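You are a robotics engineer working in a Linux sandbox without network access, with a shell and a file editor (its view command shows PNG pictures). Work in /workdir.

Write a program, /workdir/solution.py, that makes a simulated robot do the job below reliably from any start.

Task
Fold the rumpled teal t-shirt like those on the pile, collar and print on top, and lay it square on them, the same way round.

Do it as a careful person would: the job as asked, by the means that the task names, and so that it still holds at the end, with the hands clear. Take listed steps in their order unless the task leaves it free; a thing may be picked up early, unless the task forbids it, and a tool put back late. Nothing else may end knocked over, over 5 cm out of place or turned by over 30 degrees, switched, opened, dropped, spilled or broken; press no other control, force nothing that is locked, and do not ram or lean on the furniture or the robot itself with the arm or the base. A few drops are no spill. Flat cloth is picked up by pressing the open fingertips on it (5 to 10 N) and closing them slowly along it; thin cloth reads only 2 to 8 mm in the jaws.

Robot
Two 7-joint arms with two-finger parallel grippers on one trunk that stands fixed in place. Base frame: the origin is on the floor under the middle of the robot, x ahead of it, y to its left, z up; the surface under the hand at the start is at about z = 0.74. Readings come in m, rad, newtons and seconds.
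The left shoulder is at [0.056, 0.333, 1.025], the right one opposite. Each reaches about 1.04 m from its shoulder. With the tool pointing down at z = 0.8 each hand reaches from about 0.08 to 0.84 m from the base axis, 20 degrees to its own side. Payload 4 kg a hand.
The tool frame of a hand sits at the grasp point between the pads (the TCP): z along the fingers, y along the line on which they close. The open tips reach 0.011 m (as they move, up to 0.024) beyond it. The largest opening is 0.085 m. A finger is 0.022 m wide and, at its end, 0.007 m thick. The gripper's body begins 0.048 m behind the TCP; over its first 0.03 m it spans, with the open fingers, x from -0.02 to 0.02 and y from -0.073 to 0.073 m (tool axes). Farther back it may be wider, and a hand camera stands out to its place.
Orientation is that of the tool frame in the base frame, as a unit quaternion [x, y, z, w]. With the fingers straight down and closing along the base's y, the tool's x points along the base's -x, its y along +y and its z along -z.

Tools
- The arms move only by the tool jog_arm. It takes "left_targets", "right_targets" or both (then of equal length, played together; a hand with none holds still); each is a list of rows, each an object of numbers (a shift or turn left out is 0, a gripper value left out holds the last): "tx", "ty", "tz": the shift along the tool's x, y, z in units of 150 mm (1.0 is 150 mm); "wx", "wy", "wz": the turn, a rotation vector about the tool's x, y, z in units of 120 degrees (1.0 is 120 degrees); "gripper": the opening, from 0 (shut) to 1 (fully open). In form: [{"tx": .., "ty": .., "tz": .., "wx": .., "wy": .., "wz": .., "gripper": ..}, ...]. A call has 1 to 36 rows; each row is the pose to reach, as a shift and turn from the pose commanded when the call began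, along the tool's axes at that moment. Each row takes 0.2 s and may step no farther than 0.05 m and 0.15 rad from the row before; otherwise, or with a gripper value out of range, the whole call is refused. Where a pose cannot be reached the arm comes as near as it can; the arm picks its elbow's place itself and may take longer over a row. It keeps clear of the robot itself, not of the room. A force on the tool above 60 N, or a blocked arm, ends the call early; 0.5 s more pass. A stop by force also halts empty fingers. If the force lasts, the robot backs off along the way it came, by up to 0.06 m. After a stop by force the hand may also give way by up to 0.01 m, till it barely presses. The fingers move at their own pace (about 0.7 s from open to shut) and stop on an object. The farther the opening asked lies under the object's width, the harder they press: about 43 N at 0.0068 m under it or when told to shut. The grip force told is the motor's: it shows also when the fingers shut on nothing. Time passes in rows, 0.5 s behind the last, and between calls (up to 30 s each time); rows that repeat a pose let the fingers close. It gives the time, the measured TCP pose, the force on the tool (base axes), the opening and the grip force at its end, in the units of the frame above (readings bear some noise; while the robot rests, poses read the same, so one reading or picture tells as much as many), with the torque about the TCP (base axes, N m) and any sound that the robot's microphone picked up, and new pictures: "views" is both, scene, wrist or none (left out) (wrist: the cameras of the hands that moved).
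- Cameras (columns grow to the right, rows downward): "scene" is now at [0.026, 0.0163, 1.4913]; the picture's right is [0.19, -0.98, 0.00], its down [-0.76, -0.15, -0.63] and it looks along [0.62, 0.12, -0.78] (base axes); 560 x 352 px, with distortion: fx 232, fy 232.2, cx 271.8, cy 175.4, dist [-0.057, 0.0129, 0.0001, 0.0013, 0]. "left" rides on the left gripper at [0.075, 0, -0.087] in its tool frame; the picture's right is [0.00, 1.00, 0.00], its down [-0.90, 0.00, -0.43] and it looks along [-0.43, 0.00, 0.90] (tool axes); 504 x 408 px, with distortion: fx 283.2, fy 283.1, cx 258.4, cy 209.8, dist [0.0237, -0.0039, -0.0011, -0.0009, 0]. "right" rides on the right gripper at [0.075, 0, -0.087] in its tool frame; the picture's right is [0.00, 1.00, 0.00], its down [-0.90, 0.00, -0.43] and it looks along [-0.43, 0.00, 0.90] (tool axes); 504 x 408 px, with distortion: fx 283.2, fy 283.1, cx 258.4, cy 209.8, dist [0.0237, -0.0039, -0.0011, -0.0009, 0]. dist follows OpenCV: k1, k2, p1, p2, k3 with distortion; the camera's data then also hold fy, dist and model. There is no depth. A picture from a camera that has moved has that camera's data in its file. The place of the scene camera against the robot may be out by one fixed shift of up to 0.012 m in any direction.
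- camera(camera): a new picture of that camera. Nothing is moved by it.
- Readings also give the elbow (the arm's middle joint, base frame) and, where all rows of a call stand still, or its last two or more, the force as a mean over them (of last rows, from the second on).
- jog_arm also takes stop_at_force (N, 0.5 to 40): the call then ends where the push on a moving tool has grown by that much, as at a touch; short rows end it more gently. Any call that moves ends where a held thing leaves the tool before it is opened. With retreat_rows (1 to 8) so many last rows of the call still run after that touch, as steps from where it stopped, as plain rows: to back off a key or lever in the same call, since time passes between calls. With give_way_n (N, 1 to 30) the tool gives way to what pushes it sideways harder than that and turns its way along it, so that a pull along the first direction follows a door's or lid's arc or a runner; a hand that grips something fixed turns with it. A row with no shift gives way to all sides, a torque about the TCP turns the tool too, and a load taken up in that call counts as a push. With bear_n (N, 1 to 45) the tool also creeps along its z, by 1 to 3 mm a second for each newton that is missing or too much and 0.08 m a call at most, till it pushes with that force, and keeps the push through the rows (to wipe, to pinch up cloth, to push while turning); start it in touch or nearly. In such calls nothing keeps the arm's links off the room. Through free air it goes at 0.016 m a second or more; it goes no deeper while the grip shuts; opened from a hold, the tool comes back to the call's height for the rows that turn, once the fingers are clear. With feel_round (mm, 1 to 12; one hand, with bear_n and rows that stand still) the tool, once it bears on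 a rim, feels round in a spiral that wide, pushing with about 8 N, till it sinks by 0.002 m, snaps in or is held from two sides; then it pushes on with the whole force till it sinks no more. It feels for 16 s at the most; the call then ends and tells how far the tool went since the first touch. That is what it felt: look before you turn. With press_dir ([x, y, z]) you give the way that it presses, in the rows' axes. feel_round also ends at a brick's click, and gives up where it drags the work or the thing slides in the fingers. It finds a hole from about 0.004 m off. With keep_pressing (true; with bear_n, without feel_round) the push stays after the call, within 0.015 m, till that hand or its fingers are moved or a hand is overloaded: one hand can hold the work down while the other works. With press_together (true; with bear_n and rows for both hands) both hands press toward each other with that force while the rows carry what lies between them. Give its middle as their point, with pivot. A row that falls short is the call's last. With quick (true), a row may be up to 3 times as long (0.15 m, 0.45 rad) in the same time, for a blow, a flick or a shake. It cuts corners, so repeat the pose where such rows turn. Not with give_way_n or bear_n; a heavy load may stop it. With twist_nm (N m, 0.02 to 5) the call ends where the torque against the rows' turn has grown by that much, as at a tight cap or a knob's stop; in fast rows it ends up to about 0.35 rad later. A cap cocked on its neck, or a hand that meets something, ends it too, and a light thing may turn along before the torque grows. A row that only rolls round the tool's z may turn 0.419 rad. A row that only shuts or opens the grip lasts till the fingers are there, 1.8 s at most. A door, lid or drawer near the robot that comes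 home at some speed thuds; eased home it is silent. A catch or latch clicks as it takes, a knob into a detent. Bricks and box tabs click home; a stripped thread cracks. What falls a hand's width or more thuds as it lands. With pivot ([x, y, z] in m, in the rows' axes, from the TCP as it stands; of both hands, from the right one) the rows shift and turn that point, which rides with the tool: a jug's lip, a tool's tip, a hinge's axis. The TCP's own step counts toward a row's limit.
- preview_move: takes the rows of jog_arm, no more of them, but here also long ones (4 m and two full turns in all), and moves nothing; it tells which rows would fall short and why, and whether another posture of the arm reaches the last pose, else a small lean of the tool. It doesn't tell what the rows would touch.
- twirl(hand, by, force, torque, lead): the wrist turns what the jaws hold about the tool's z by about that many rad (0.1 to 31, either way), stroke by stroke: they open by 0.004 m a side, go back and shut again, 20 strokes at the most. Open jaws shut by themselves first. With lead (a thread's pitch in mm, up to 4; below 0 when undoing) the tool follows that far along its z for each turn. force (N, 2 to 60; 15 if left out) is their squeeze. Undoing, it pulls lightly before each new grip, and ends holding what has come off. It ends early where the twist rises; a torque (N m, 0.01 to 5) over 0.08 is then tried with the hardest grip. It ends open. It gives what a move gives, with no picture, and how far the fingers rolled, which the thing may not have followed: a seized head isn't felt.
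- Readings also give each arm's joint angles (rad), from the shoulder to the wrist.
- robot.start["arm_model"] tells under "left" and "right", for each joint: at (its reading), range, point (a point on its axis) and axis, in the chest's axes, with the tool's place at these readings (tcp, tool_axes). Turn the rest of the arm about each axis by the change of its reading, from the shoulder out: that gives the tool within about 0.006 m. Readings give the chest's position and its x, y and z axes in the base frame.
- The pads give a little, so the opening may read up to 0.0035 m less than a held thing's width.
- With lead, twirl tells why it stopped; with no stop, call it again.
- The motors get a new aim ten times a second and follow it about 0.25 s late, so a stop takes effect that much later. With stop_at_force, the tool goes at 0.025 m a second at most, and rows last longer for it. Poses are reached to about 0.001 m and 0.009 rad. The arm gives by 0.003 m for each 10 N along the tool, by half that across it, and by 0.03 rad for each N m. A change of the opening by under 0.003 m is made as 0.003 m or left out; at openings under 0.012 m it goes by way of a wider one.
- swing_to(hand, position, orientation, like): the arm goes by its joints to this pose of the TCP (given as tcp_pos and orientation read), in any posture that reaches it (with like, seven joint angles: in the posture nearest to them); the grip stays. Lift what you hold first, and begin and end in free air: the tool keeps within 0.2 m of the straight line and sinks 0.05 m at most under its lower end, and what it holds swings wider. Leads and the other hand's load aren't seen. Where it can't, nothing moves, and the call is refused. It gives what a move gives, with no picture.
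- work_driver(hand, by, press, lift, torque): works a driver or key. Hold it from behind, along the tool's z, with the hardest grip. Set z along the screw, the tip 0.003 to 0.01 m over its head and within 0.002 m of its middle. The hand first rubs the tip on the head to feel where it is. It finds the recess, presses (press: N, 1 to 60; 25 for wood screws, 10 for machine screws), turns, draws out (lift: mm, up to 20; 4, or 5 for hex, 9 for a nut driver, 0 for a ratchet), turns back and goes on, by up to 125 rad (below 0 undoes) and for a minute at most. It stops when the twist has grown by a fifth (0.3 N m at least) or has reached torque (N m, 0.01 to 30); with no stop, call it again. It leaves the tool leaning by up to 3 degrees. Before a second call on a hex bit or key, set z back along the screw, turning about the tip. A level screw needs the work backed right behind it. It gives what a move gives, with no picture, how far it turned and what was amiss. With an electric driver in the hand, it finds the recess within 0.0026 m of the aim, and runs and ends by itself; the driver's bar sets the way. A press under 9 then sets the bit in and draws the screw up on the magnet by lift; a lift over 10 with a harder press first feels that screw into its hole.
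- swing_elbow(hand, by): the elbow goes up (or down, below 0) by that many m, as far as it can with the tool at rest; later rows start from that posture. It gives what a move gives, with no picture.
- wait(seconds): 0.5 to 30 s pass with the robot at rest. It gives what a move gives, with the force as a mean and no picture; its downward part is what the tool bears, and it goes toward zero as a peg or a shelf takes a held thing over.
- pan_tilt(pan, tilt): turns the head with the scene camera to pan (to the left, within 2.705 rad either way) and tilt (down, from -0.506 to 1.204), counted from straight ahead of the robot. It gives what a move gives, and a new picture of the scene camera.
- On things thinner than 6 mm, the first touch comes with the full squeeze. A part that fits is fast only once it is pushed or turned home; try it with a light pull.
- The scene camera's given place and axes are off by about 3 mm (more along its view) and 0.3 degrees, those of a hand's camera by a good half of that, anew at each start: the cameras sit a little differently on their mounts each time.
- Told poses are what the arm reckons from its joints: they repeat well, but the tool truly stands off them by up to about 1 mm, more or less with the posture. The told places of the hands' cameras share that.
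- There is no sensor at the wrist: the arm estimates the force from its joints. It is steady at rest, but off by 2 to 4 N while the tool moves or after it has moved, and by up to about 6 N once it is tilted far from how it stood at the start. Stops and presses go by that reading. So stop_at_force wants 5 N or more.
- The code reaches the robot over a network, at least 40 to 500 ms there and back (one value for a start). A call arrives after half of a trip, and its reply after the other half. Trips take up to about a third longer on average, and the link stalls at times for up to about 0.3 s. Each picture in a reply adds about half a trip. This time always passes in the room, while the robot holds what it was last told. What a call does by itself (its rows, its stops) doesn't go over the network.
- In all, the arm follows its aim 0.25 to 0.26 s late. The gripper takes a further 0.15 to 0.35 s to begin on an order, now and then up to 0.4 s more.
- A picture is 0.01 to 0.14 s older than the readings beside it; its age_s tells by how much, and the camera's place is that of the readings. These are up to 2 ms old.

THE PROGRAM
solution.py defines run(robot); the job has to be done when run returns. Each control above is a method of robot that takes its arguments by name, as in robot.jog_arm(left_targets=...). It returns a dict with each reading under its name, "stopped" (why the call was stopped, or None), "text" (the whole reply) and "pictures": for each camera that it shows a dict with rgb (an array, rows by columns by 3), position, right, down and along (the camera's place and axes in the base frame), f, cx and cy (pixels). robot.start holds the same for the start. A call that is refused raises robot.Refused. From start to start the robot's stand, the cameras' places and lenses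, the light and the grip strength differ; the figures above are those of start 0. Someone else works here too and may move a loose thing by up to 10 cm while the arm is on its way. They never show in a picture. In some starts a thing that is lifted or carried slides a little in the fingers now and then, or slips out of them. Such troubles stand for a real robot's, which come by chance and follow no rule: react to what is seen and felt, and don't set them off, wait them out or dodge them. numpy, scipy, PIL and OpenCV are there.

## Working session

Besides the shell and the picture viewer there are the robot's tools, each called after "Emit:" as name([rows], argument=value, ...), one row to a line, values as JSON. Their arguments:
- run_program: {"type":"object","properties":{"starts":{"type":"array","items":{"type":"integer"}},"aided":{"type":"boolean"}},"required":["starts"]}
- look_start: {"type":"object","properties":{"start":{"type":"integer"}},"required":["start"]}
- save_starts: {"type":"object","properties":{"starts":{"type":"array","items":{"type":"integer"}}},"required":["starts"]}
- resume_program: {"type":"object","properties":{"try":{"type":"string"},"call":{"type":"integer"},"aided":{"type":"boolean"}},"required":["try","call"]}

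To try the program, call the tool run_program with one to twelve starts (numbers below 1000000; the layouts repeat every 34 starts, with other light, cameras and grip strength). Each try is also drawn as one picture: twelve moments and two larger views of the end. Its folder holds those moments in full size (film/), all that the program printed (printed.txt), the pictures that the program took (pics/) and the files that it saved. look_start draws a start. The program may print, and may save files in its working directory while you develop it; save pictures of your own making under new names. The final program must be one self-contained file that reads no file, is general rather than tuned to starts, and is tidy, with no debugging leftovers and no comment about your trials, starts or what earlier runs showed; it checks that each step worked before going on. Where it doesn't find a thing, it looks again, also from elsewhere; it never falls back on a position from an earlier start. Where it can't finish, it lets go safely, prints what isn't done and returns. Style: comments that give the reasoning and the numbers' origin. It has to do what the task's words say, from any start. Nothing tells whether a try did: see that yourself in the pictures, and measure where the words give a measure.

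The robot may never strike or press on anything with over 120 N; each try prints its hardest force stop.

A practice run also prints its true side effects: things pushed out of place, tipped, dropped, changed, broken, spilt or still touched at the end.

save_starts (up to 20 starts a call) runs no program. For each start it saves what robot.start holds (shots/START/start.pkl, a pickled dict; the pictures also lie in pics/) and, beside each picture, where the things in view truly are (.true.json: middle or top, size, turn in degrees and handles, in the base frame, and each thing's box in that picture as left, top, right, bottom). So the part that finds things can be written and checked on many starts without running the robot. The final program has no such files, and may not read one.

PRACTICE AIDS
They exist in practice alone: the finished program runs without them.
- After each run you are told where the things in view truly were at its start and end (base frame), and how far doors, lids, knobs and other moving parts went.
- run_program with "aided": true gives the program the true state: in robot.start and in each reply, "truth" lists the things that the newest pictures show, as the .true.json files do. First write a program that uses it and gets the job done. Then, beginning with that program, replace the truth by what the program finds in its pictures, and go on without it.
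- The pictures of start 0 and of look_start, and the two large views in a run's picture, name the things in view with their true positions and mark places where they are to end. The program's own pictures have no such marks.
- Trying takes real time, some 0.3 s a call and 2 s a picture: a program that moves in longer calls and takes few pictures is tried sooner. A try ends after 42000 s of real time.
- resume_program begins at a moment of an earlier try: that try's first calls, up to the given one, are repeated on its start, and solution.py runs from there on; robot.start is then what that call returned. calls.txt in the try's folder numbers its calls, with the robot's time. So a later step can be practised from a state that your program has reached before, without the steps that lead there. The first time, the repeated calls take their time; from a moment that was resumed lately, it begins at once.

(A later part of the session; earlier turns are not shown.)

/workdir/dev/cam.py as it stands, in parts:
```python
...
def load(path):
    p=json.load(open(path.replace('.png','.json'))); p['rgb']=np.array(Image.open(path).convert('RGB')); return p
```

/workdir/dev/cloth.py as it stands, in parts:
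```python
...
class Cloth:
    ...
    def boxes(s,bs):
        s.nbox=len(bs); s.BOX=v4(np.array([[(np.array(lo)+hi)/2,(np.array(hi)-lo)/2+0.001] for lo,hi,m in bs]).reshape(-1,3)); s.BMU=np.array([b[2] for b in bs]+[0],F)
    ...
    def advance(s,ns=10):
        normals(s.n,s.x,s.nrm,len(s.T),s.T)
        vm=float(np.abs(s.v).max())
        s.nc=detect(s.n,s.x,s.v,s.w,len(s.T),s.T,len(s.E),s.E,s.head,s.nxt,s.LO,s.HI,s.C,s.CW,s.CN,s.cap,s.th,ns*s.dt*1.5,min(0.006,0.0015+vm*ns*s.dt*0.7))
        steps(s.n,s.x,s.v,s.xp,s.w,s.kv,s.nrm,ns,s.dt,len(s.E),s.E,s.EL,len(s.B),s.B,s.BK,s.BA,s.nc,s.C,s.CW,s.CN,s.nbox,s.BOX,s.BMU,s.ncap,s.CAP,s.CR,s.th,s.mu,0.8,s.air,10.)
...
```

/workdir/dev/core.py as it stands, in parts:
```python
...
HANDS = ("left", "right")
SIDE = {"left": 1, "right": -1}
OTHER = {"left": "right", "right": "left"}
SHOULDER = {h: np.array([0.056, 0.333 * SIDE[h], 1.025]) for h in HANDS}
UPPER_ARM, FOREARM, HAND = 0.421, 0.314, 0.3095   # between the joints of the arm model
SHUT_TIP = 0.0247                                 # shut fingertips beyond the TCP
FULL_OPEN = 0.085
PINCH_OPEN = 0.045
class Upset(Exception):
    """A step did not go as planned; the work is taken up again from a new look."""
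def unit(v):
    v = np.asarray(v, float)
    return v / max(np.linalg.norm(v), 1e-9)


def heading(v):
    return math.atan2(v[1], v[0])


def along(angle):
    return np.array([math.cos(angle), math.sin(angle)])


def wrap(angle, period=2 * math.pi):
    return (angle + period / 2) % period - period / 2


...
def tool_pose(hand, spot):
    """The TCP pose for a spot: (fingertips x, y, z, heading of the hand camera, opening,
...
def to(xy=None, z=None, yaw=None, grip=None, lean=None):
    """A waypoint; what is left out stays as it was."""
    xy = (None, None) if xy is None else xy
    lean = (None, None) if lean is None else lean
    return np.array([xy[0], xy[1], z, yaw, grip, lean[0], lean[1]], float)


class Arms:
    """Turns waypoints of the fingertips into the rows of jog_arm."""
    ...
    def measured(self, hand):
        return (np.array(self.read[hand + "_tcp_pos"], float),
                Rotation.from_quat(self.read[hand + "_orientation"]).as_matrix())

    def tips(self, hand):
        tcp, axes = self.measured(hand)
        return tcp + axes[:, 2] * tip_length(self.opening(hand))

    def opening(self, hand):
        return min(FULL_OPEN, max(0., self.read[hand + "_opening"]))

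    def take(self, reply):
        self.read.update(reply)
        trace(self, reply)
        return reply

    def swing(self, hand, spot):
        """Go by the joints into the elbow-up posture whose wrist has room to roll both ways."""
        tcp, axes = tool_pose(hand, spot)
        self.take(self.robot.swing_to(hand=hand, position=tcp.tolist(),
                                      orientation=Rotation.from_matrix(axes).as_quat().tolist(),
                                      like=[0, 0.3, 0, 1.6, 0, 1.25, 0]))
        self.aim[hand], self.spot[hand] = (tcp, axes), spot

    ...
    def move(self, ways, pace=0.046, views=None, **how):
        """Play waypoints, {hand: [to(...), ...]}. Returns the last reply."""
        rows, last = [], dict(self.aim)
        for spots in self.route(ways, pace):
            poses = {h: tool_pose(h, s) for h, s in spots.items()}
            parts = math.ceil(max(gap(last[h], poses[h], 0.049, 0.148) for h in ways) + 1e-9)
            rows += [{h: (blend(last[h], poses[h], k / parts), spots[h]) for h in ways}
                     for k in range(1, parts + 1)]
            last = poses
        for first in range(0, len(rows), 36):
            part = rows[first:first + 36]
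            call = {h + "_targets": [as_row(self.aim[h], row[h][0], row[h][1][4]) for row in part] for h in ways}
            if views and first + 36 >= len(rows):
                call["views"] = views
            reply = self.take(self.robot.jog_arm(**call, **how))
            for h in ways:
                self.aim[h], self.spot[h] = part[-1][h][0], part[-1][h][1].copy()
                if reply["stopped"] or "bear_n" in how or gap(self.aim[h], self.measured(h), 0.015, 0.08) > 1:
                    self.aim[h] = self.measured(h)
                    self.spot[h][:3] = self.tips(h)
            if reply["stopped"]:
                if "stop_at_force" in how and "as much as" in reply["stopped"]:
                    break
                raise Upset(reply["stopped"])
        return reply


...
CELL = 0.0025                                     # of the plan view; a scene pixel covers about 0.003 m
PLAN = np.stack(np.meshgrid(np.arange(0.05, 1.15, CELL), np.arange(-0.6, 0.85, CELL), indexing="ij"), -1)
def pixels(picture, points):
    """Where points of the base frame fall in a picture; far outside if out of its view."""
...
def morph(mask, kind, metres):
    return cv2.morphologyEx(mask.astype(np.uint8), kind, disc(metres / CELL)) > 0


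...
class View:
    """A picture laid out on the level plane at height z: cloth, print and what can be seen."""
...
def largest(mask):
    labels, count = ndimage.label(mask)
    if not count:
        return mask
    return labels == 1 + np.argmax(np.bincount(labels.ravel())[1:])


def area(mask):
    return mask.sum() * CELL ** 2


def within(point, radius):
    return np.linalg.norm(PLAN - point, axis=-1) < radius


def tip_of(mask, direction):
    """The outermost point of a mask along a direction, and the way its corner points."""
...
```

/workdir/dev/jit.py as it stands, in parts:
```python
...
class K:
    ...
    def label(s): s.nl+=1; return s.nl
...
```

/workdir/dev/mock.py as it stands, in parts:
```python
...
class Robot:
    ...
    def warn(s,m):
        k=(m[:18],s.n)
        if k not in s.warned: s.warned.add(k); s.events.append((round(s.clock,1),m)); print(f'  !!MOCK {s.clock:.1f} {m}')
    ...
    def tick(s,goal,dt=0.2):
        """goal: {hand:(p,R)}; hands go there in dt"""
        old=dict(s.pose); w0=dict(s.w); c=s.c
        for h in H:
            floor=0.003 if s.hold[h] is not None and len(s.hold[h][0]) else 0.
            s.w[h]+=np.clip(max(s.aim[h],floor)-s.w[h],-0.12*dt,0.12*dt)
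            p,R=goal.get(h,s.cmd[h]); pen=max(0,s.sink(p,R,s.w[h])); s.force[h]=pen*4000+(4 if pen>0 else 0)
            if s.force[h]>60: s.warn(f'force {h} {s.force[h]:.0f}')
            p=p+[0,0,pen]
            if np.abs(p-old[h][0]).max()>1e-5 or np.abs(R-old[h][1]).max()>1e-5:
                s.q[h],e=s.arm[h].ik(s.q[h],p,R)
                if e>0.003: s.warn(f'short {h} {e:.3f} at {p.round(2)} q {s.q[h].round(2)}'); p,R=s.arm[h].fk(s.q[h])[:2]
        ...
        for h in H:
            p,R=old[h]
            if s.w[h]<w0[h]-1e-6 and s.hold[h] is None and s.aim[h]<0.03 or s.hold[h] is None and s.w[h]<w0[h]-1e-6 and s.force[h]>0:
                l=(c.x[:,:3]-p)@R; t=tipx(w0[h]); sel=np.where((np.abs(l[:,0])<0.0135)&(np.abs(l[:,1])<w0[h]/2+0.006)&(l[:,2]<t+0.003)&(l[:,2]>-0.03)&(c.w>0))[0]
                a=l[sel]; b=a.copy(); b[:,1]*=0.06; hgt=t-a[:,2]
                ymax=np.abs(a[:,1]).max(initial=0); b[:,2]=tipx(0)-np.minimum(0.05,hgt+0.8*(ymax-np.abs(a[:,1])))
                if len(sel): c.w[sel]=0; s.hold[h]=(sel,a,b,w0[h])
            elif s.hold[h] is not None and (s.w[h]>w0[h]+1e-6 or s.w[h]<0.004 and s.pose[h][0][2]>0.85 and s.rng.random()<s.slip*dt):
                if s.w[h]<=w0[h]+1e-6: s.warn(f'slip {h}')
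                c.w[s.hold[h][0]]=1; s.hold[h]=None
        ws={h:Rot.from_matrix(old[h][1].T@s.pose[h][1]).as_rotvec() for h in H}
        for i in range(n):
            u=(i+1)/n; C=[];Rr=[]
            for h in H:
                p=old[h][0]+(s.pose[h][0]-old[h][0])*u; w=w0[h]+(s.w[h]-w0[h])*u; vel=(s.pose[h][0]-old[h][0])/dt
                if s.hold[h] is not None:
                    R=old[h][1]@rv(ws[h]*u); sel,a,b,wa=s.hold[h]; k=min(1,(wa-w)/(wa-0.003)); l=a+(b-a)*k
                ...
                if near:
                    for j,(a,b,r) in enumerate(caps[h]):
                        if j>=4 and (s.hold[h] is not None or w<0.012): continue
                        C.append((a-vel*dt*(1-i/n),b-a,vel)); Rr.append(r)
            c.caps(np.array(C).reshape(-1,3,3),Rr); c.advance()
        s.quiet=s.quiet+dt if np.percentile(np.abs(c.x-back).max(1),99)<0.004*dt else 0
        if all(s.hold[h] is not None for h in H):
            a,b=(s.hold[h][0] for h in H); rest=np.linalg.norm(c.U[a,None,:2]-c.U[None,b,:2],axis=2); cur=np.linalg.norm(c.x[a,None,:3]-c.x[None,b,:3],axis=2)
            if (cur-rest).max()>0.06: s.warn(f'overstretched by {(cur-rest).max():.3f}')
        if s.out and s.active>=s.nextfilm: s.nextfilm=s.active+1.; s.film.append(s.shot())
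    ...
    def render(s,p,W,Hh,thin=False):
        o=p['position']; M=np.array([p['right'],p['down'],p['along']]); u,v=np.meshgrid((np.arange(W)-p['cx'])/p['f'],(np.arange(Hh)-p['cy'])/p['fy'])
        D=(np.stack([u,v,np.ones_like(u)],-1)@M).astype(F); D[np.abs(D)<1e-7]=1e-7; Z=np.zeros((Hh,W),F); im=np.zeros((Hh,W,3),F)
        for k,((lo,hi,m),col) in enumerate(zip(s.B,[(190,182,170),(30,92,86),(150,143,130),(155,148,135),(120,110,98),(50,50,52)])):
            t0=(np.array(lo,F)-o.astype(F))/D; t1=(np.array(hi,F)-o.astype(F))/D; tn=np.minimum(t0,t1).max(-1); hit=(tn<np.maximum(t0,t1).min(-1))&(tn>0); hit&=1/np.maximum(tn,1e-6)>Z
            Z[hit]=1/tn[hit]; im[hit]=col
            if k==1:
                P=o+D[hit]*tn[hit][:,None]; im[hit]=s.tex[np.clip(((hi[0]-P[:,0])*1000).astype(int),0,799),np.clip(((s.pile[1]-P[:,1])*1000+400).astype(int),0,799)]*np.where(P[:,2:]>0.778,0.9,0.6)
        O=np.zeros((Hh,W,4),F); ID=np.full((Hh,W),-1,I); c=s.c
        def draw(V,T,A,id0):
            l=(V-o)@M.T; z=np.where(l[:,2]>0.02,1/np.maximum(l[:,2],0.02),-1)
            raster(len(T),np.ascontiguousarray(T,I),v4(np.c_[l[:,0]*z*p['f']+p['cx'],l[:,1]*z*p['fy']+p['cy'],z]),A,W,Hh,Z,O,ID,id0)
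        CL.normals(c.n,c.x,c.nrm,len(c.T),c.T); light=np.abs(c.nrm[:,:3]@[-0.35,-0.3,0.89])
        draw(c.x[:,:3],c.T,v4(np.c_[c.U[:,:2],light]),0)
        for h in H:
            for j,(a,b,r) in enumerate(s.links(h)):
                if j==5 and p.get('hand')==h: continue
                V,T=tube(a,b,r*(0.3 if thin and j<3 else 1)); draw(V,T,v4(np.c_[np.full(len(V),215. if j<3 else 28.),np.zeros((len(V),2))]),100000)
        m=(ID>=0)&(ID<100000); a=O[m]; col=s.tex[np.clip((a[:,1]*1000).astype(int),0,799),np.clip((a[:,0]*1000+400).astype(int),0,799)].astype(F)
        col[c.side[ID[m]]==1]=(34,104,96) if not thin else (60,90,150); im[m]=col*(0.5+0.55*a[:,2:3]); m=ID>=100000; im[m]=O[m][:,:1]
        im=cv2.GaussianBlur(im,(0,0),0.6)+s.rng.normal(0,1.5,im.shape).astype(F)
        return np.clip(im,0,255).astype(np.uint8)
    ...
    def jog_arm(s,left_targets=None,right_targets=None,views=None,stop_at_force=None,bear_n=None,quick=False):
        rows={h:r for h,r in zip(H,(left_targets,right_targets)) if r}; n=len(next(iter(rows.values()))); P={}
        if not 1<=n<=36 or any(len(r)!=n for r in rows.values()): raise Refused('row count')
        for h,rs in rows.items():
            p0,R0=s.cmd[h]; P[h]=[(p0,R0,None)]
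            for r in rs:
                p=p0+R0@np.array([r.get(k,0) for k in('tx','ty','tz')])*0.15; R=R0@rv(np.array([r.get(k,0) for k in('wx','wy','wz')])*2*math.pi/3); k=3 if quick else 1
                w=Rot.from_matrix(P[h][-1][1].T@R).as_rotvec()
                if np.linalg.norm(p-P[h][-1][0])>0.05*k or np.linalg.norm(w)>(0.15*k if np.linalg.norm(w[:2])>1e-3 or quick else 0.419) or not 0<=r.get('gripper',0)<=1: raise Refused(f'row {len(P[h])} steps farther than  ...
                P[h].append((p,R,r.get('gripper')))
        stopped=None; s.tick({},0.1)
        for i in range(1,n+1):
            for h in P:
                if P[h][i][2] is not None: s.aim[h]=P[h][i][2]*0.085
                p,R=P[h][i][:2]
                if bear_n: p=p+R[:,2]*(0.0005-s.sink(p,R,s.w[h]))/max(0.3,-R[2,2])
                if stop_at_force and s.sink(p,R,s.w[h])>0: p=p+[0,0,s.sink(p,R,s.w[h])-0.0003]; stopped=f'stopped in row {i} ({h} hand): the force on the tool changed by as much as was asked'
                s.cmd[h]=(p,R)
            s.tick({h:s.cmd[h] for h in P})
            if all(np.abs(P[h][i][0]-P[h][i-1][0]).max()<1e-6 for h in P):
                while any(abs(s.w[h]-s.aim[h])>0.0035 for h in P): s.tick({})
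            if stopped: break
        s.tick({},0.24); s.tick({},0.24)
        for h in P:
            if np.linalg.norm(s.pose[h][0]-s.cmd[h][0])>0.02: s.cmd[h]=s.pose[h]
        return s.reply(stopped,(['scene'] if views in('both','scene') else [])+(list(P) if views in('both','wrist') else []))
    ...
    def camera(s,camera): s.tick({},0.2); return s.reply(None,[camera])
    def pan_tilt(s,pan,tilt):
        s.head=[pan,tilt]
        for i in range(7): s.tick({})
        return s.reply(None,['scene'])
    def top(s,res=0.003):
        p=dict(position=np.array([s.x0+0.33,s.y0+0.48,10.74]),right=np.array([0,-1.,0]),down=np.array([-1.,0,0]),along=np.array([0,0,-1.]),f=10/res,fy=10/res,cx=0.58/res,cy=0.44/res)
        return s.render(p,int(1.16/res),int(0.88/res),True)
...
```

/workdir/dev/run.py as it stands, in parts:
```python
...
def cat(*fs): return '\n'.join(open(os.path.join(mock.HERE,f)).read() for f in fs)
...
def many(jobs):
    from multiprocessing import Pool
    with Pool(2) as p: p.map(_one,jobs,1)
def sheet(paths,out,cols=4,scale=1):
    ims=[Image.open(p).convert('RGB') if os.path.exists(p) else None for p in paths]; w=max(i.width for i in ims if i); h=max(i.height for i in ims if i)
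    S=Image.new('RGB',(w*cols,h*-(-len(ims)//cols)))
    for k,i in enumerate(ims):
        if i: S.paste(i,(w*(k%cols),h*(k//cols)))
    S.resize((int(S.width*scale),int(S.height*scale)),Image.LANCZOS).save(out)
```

```bash
cd /workdir/dev; cat > work.py <<'E'

def table_edge(view, start, axis, sign):
    """The first long straight step in brightness met on the way out from a point on the table."""
    grey = np.log(5 + cv2.remap(view.picture["rgb"].mean(2).astype(np.float32), view.where, None, cv2.INTER_LINEAR))
    step = np.abs(np.roll(grey, 2, axis) - np.roll(grey, -2, axis))
    bare = morph(view.seen & ~morph(view.cloth, cv2.MORPH_DILATE, 0.01), cv2.MORPH_ERODE, 0.01)
    bare &= np.abs(PLAN[..., 1 - axis] - start[1 - axis]) < 0.25
    profile = np.ma.median(np.ma.array(step, mask=~bare), axis=1 - axis).filled(0) * (bare.sum(1 - axis) > 30)
    places = PLAN[:, 0, 0] if axis == 0 else PLAN[0, :, 1]
    profile[(places - start[axis]) * sign < 0.1] = 0
    # The floor is a third darker than the table or more; shadows make steps of a few per cent.
    steps = np.flatnonzero(profile > 0.15)
    if not len(steps):
        raise Upset("the table's edge is not to be seen")
    first = steps[0] if sign > 0 else steps[-1]
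    return places[np.argmax(profile * (np.abs(places - places[first]) < 0.015))]


def shift_between(scene, wrist, point):
    """How far the outline near a point lies, by the hand camera, from where the scene camera put it."""
    i, j = np.round((point - PLAN[0, 0]) / CELL).astype(int) + 80
    signed = lambda view: np.pad((view.cloth * 2 - 1).astype(np.float32) * view.seen, 80)
    score = cv2.matchTemplate(signed(wrist)[i - 74:i + 75, j - 74:j + 75],
                              signed(scene)[i - 56:i + 57, j - 56:j + 57] * 1, cv2.TM_CCORR)
    both = cv2.matchTemplate(np.abs(signed(wrist))[i - 74:i + 75, j - 74:j + 75],
                             np.abs(signed(scene))[i - 56:i + 57, j - 56:j + 57], cv2.TM_CCORR)
    shifts = (np.stack(np.indices(score.shape), -1) - 18) * CELL
    misfit = (both - score) / 2 / np.maximum(both, 1) + 3 * (shifts ** 2).sum(-1)
    best = np.unravel_index(np.argmin(misfit), misfit.shape)
    return shifts[best], misfit[best]


class Box:
    """A rectangle on the table: its middle, the way its length runs, its length and its width."""

    def __init__(self, middle, angle, length, width):
        self.middle, self.angle, self.length, self.width = np.array(middle), angle, length, width
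        self.axes = np.array([along(angle), along(angle + math.pi / 2)])

    def point(self, lengthwise, across):
        return self.middle + np.array([lengthwise, across]) @ self.axes

    def local(self, points):
        return (points - self.middle) @ self.axes.T

    def mask(self, margin=0.):
        return (np.abs(self.local(PLAN)) < np.array([self.length, self.width]) / 2 + margin).all(-1)


def box_round(mask, angle):
    """The tightest rectangle round a mask whose length runs about along the angle."""
    points = PLAN[mask].astype(np.float32)
    angle += wrap(math.radians(cv2.minAreaRect(points)[2]) - angle, math.pi / 2)
    box = Box((0, 0), angle, 0, 0)
    low, high = box.local(points).min(0), box.local(points).max(0)
    return Box(box.point(*(low + high) / 2), angle, *(high - low))


class Job:
    def __init__(self, robot):
        self.robot, self.arms = robot, Arms(robot)
        self.table = 0.74
        self.pile = None
        self.holding = set()

    # ---- looking

    def scene(self, reply=None, z=None):
        """The scene camera's view, without what the arms hide."""
        if reply is None:
            reply = self.arms.take(self.robot.camera(camera="scene"))
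        picture = reply["pictures"]["scene"]
        hidden = np.zeros(picture["rgb"].shape[:2], np.uint8)
        for hand in HANDS:
            tcp, axes = self.arms.measured(hand)
            chain = [SHOULDER[hand], np.array(self.arms.read[hand + "_elbow"]), tcp - axes[:, 2] * HAND,
                     tcp - axes[:, 2] * 0.03]
            for point in np.vstack([np.linspace(a, b, 12) for a, b in zip(chain, chain[1:])]):
                depth = (point - picture["position"]) @ picture["along"]
                if depth > 0.1:
                    cv2.circle(hidden, tuple(map(int, pixels(picture, point))), int(picture["f"] * 0.06 / depth), 1, -1)
        return View(picture, self.table + 0.005 if z is None else z, hidden > 0)

    def wrist(self, reply, hand, z=None):
        """A hand camera's view, down to the row where the fingers begin."""
        picture = reply["pictures"][hand]
        hidden = np.zeros(picture["rgb"].shape[:2], bool)
        tcp, axes = self.arms.measured(hand)
        hidden[int(pixels(picture, tcp + axes @ [0.013, 0, SHUT_TIP + 0.003])[1]):] = True
        return View(picture, self.table + 0.005 if z is None else z, hidden)

    def shirt(self, view):
        mask = largest(view.cloth & ~self.pile.mask(0.035))
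        if area(mask) < 0.004:
            raise Upset("the shirt is not to be seen on the table")
        return mask

    def park(self, hand):
        return to((0.42, 0.42 * SIDE[hand]), self.table + 0.3, 0, PINCH_OPEN, (0, 0))

    def touch(self, hand, xy, above):
        """The height of what lies under xy, felt with the fingertips."""
        self.arms.move({hand: [to(xy, above + 0.1), to(z=above)]})
        reply = self.arms.move({hand: [to(z=above - 0.07)]}, pace=0.005, stop_at_force=5)
        if not reply["stopped"]:
            raise Upset("felt no surface where one should be")
        height = self.arms.tips(hand)[2]
        self.arms.move({hand: [to(z=height + 0.1)]})
        return height

    def survey(self):
        for hand in HANDS:
            self.arms.swing(hand, to((0.48, 0.3 * SIDE[hand]), self.table + 0.28, 0, FULL_OPEN, (0, 0)))
        self.arms.take(self.robot.pan_tilt(pan=0.15, tilt=0.95))
        view = self.scene(self.arms.move({"left": [to((0.7, 0.2), 1.2, grip=PINCH_OPEN)],
                                          "right": [self.park("right")]}, views="scene"))
        note("survey", view)
        labels, count = ndimage.label(view.cloth)
        blobs = sorted((labels == k for k in range(1, count + 1)), key=area)[-2:]
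        pile, heap = sorted(blobs, key=lambda m: area(m & morph(view.print, cv2.MORPH_CLOSE, 0.01)) + area(m))[::-1]
        middle = PLAN[heap].mean(0)
        self.near, self.right = table_edge(view, middle, 0, -1), table_edge(view, middle, 1, -1)
        rough = box_round(pile, 0)
        self.table = self.touch("right", (self.near + 0.15, self.right + 0.08), self.table + 0.02)
        self.pile_top = self.touch("left", rough.point(0, -0.04), self.table + 0.07)
        reply = self.arms.move({"left": [to(rough.point(0.06, -0.04), self.pile_top + 0.3, lean=(0.1, 0))],
                                "right": [self.park("right")]}, views="wrist")
        close = self.wrist(reply, "left", self.pile_top - 0.005)
        note("pile", close)
        self.pile = box_round(largest(close.cloth & rough.mask(0.04)), 0)
        self.mid = (self.right + self.pile.middle[1] - self.pile.width / 2) / 2
        print("table", self.table, self.near, self.right, "pile", self.pile_top, vars(self.pile))

    # ---- handling

    def yaw_for(self, hand, angle):
        """Of the two headings that close the fingers across `angle`, the one nearer to straight out."""
        return wrap(angle - V.get("yaw0", 0.2) * SIDE[hand], math.pi) + V.get("yaw0", 0.2) * SIDE[hand]

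    def hover(self, targets, height=0.12):
        ways = {}
        for hand, (xy, angle) in targets.items():
            clear = max(self.table + height, min(self.arms.spot[hand][2], self.table + 0.2))
            ways[hand] = [to(xy, self.table + height, self.yaw_for(hand, angle), V.get("open", PINCH_OPEN), (0, 0))]
        return self.arms.move(ways, views="both")

    def close_on(self, points, level=None):
        """Press the open tips on the cloth and close them along it."""
        arms = self.arms
        level = self.table if level is None else level
        for hand in points:
            arms.aim[hand] = arms.measured(hand)
        arms.move({h: [to(xy, level + 0.04), to(z=level + V.get("pre", 0.006))] for h, xy in points.items()})
        arms.squeeze(list(points))
        self.holding |= set(points)
        for hand in points:
            if arms.opening(hand) < 0.0008:
                raise Upset(f"the {hand} fingers closed on nothing")

    def pinch_corners(self, corners, inset=0.02):
        """corners: {hand: (tip, the way it points)}, as the scene camera saw them."""
        reply = self.hover({h: (tip - out * inset, heading(out)) for h, (tip, out) in corners.items()})
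        points = {}
        for hand, (tip, out) in corners.items():
            view = self.wrist(reply, hand)
            seen, way = tip_of(view.cloth & view.seen & within(tip, 0.07), out)
            note("corner", view, [tip, seen])
            if np.linalg.norm(seen - tip) > 0.05:
                raise Upset("the corner is not where it was")
            points[hand] = seen - unit(way + out) * inset
        self.close_on(points)

    def let_go(self, hands, then=True):
        arms = self.arms
        arms.move({h: [to(z=arms.spot[h][2] + 0.003, grip=0.03), to(z=arms.spot[h][2] + 0.006, grip=0.05), to(z=arms.spot[h][2] + 0.009),
                       to(z=arms.spot[h][2] + 0.012), to(z=arms.spot[h][2] + 0.12)] + [self.park(h)] * then for h in hands}, views="scene")
        self.holding -= set(hands)
        return self.scene(arms.read)

    def trail(self, hand, length):
        """Let the shirt hang from one hand, then draw it out so that its lowest corner lies alone."""
        side, x = SIDE[hand], 0.55
        y = self.mid - 0.14 * side
        here = self.arms.spot[hand]
        free = OTHER[hand]
        ways = {hand: [to(z=here[2] + 0.15), to((x, y), self.table + length + 0.03, 0), to((x, y + 0.44 * side), self.table + length - 0.33)],
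                free: [self.park(free), to((0.35, -0.5 * side)), to((0.42, -0.4 * side), self.table + 0.22)]}
        view = self.scene(self.arms.move(ways, views="scene"))
        corner = tip_of(self.shirt(view), (0, -side))
        note("trail", view, [corner[0]])
        return corner

    def spread(self, span, z, x, y, skew=0., taut=0.):
        """Lift by both hands, side by side and `span` apart."""
        way = along(math.pi / 2 + skew)
        spot = lambda h, d: np.array([x, y]) + way * SIDE[h] * d / 2
        self.arms.move({h: [to(spot(h, span), z, V.get("yawh", 0) * SIDE[h])] for h in HANDS}, views="scene")
        if taut:
            self.arms.move({h: [to(spot(h, span + taut))] for h in HANDS}, pace=0.005, stop_at_force=5, views="scene")
        print("span", np.linalg.norm(self.arms.tips("left") - self.arms.tips("right")).round(3))

    def sweep(self, travel, z, pace=0.046):
        return self.arms.move({h: [to(self.arms.spot[h][:2] + travel, z)] for h in HANDS}, pace=pace, views="scene")
E
cat > dbg.py <<'E'
import time, pickle
V = {}
T0 = time.time()
NOTE = [0]
def trace(arms, reply):
    r = arms.read
    s = " ".join(f"{h[0].upper()}{arms.tips(h).round(3).tolist()} F{np.round(r[h + '_wrist_force']).astype(int).tolist()} o{r[h + '_opening'] * 1000:.1f}" for h in HANDS)
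    LOG.write(f"[{r['clock']:.1f}|{time.time() - T0:.0f}] {s} {reply.get('stopped') or ''}\n")
    LOG.write(f"      q {np.round(r['left_joint angles'], 2).tolist()} {np.round(r['right_joint angles'], 2).tolist()}\n")
    for t in reply.get("truth") or []:
        if "own_corners" in t:
            LOG.write(f"      truth {t['own_corners']} neck {t.get('neck')} top {t.get('top_z')} open {t.get('lies_open')}\n")
    LOG.flush()
LOG = open("log.txt", "w")
def note(name, view, points=(), lines=()):
    im = cv2.remap(view.picture["rgb"], view.where, None, cv2.INTER_LINEAR)
    im = (255 * (im / 255.) ** 0.7).astype(np.uint8)
    im[view.cloth & ~morph(view.cloth, cv2.MORPH_ERODE, CELL)] = (255, 80, 80)
    im[~view.seen] //= 2
    px = lambda p: tuple(int(v) for v in ((np.array(p[:2]) - PLAN[0, 0]) / CELL)[::-1])
    for k, p in enumerate(points):
        cv2.circle(im, px(p), 4, [(255, 255, 0), (0, 90, 255), (255, 0, 255), (255, 128, 0)][k % 4], 2)
    for l in lines:
        cv2.polylines(im, [np.array([px(p) for p in l])], False, (255, 255, 0), 1)
    im = np.ascontiguousarray(im[::-1, ::-1][30:420, 30:540])
    cv2.putText(im, f"{NOTE[0]} {name}", (3, 16), 0, 0.6, (255, 0, 0), 2)
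    cv2.imwrite(f"n{NOTE[0]:02d}_{name.split()[0]}.png", im[..., ::-1])
    NOTE[0] += 1
E
python3 - <<'E'
s=open('core.py').read()
s=s.replace('''        for first in range(0, len(rows), 36):
            part = rows[first:first + 36]
''','''        return self.play(rows, views, **how)

    def squeeze(self, hands):
        """Press with 7 N, the middle of what picks up cloth, and shut the fingers slowly meanwhile."""
        shares = V.get("shares", (1, 0.8, 0.6, 0.4, 0.2, 0))
        rows = []
        for k, share in enumerate(shares):
            spots = {h: self.spot[h] * [1, 1, 1, 1, share, 1, 1] - [0, 0, V.get("sink", 0) * min(1, (k + 1) / 2), 0, 0, 0, 0] for h in hands}
            rows.append({h: (tool_pose(h, s), s) for h, s in spots.items()})
        return self.play(rows, "wrist", **({} if V.get("sink") else {"bear_n": V.get("bear", 7)}))

    def play(self, rows, views, **how):
        ways = rows[0]
        for first in range(0, len(rows), 36):
            part = rows[first:first + 36]
''')
open('core.py','w').write(s)
s=open('mock.py').read()
s=s.replace('''            if stopped: break
''','''            if stop_at_force and s.over>0.004: stopped='the force on the tool changed by as much as was asked'
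            if stopped: break
''')
s=s.replace('''            if (cur-rest).max()>0.06''','''            s.over=(cur-rest).max()-0.01
            if (cur-rest).max()>0.06''')
s=s.replace("        old=dict(s.pose); w0=dict(s.w); c=s.c\n","        old=dict(s.pose); w0=dict(s.w); c=s.c; s.over=0\n")
s=s.replace("if s.w[h]<=w0[h]+1e-6: s.warn(f'slip {h}')","if s.w[h]<=w0[h]+1e-6: s.warn(f'slip {h}'); s.slipped=True")
s=s.replace("stopped=None; s.tick({},0.1)","stopped=None; s.slipped=False; s.tick({},0.1)")
s=s.replace("            if stopped: break\n","            if s.slipped: stopped='a held thing left the tool'\n            if stopped: break\n")
s=s.replace("        self=None\n","")
s=s.replace("[(190,182,170),(30,92,86),(150,143,130),(155,148,135),(120,110,98),(50,50,52)]","[(190,182,170),(30,92,86),(160,153,140),(165,158,145),(120,110,98),(50,50,52)]")
open('mock.py','w').write(s)
E
cat > x1.py <<'E'
def run(robot):
    job=Job(robot); job.survey(); arms=job.arms; c=robot.c
    n=c.x[c.near(0,0.10,1),:2].astype(float); ctr=c.x[:,:2].mean(0)
    h='left' if n[1]>job.mid else 'right'; o=OTHER[h]
    job.hover({h:(n,heading(n-ctr))}); job.close_on({h:n})
    print('held',c.U[robot.hold[h][0]].round(2)[::3].tolist())
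    job.pinch_corners({o:job.trail(h,0.6)}); print('held',c.U[robot.hold[o][0]].round(2)[::3].tolist())
    job.spread(0.5,job.table+0.5,0.8,job.mid+0.02*SIDE[o],taut=0.12)
    job.sweep((-0.5,0),job.table+0.03)
    v=job.let_go(HANDS); note('NA',v,c.x[c.corner])
E
cat > j.py <<'E'
from run import *
many([((cat('core.py','dbg.py','work.py','x1.py'),s,h),{}) for s,h in((1,0),(3,1))])
E
time python3 j.py; cat /tmp/m/1_0/printed.txt /tmp/m/3_1/printed.txt | cut -c1-300
```

```text
table 0.7399604791828374 0.24750000000000016 -0.36750000000000493 pile 0.7789604791828374 {'middle': array([0.45124999, 0.465     ]), 'angle': 0.0, 'length': np.float64(0.3774999976158142), 'width': np.float64(0.2900000214576721), 'axes': array([[1.000000e+00, 0.000000e+00],
       [6.123234e-17, 1.000000e+00]])}
held [[0.0, 0.07, 1.0], [-0.09, 0.62, 1.0], [-0.01, 0.11, 1.0], [0.05, 0.12, 1.0], [0.04, 0.14, 1.0], [0.07, 0.19, 1.0], [0.06, 0.2, 1.0], [0.07, 0.22, 1.0], [0.08, 0.23, 1.0], [0.17, 0.55, 1.0], [0.16, 0.56, 1.0], [0.15, 0.58, 1.0], [-0.1, 0.61, 1.0], [-0.01, 0.08, -1.0], [-0.02, 0.13, -1.0], [0.14
  !!MOCK 47.5 arms close together (np.float64(0.014790666772087256), 5, 3)
  !!MOCK 48.1 arms close together (np.float64(0.014790666772087256), 5, 3)
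Traceback (most recent call last):
  File "/workdir/dev/run.py", line 10, in play
    try: g['run'](r)
         ~~~~~~~~^^^
  File "sol", line 524, in run
  File "sol", line 484, in pinch_corners
  File "sol", line 471, in close_on
sol.Upset: the left fingers closed on nothing
END clock 51 active 16 real 42
table 0.7399604791828374 0.24750000000000016 -0.32000000000000595 pile 0.7789604791828374 {'middle': array([0.44999999, 0.51375002]), 'angle': 0.0, 'length': np.float64(0.375), 'width': np.float64(0.29250001907348633), 'axes': array([[1.000000e+00, 0.000000e+00],
       [6.123234e-17, 1.000000e+00]])}
held [[-0.22, 0.23, 0.0], [-0.33, 0.16, 1.0], [0.0, 0.09, 1.0], [-0.01, 0.11, 1.0], [0.14, 0.14, 1.0], [0.13, 0.16, 1.0], [0.14, 0.17, 1.0], [0.02, 0.22, 1.0], [0.07, 0.22, 1.0], [0.13, 0.22, 1.0], [0.06, 0.23, 1.0], [-0.13, 0.34, 1.0], [-0.12, 0.36, 1.0], [-0.33, 0.16, -1.0], [-0.01, 0.08, -1.0], [
held [[0.19, 0.55, 1.0], [0.19, 0.58, 1.0], [0.21, 0.61, 1.0], [0.19, 0.58, -1.0]]
  !!MOCK 54.4 overstretched by 0.076
  !!MOCK 55.8 overstretched by 0.182
span 0.51
  !!MOCK 56.6 overstretched by 0.191
  !!MOCK 60.3 overstretched by 0.185
END clock 63 active 29 real 80
real	1m22.774s
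user	2m6.144s
sys	0m0.503s
```

```bash
cd /workdir/dev; cat > mkheap.py <<'E'
import numpy as np, math, pickle
from cloth import Cloth
from multiprocessing import Pool
def one(seed):
    c=Cloth(); c.x[:,2]+=0.745; c.boxes([((-2,-2,0.6),(2,2,0.74),0.7)]); rng=np.random.default_rng(seed)
    g=np.hypot(c.U[:,0]-rng.normal(0,0.012),c.U[:,1]-0.10)<0.022; c.w[g]=0
    for i in range(int(8.5/0.008)):
        t=i*0.008; ctr=c.x[g,:3].mean(0); m=c.x[:,:3].mean(0)
        if t<2: v=np.array([0,0,0.3])
        elif t<2.5: v=np.zeros(3)
        elif t<6.2: v=np.array([0.07*math.cos(1.7*t+seed),0.07*math.sin(1.7*t+seed),-0.125])
        elif t<7.8:
            if t<6.21: d=ctr[:2]-m[:2]; goal=np.r_[m[:2]+d/np.linalg.norm(d)*0.19,0.76]; v=(goal-ctr)/1.6
        else: c.w[:]=1
        c.kv[g,:3]=v; c.advance()
    return c.x[:,:3].copy()
if __name__=='__main__':
    old=pickle.load(open('heaps.pkl','rb'))[-4:]
    pickle.dump(Pool(2).map(one,range(4))+old,open('heaps.pkl','wb'))
E
time python3 mkheap.py; sed -i 's/c.near(0,0.10,1),:2/c.near(0,0.085,1),:2/; s/\[::3\]/[::6]/g' x1.py
cat > j.py <<'E'
from run import *
import glob
J=((1,0),(3,1),(4,2),(0,3))
many([((cat('core.py','dbg.py','work.py','x1.py'),s,h),{}) for s,h in J])
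P=[]
for s,h in J:
    print(open(f'/tmp/m/{s}_{h}/printed.txt').read()); f=sorted(glob.glob(f'/tmp/m/{s}_{h}/n*.png'))[2:]; P+=(f+['']*3)[:3]+[f'/tmp/m/{s}_{h}/top.png']
sheet(P,'/workdir/dev/t.png',4,0.7)
E
time python3 j.py | cut -c1-250
```

```text
table 0.7399604791828374 0.24750000000000016 -0.36750000000000493 pile 0.7789604791828374 {'middle': array([0.45124999, 0.46625   ]), 'angle': 0.0, 'length': np.float64(0.3774999976158142), 'width': np.float64(0.2875000238418579), 'axes': array([[1.0
       [6.123234e-17, 1.000000e+00]])}
held [[-0.11, 0.01, 0.0], [0.02, 0.09, 1.0], [-0.08, 0.05, -1.0]]
held [[-0.19, 0.62, 1.0], [-0.19, 0.62, -1.0]]
span 0.53
END clock 62 active 27 real 50

table 0.7399604791828374 0.24750000000000016 -0.317500000000006 pile 0.7789604791828374 {'middle': array([0.44999999, 0.51375002]), 'angle': 0.0, 'length': np.float64(0.375), 'width': np.float64(0.29250001907348633), 'axes': array([[1.000000e+00, 0.0
       [6.123234e-17, 1.000000e+00]])}
held [[-0.02, 0.07, 1.0], [-0.01, 0.11, 1.0], [0.02, 0.1, -1.0]]
held [[-0.19, 0.62, 1.0], [-0.2, 0.6, -1.0]]
span 0.54
END clock 62 active 25 real 46

table 0.7399604791828374 0.20000000000000012 -0.36750000000000493 pile 0.7789604791828374 {'middle': array([0.39999998, 0.465     ]), 'angle': 0.0, 'length': np.float64(0.3799999803304672), 'width': np.float64(0.2900000214576721), 'axes': array([[1.0
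       [6.123234e-17, 1.000000e+00]])}
held [[-0.04, 0.08, 1.0], [-0.01, 0.11, 1.0], [-0.05, 0.1, -1.0]]
held [[0.22, 0.58, 0.0], [0.19, 0.62, -1.0]]
span 0.54
END clock 62 active 25 real 43

Traceback (most recent call last):
  File "/workdir/dev/run.py", line 10, in play
    try: g['run'](r)
         ~~~~~~~~^^^
  File "sol", line 519, in run
  File "sol", line 437, in survey
  File "sol", line 419, in touch
sol.Upset: felt no surface where one should be
END clock 25 active 0 real 1

real	0m27.890s
user	0m54.863s
sys	0m0.095s

real	1m34.252s
user	2m26.669s
sys	0m0.569s
```

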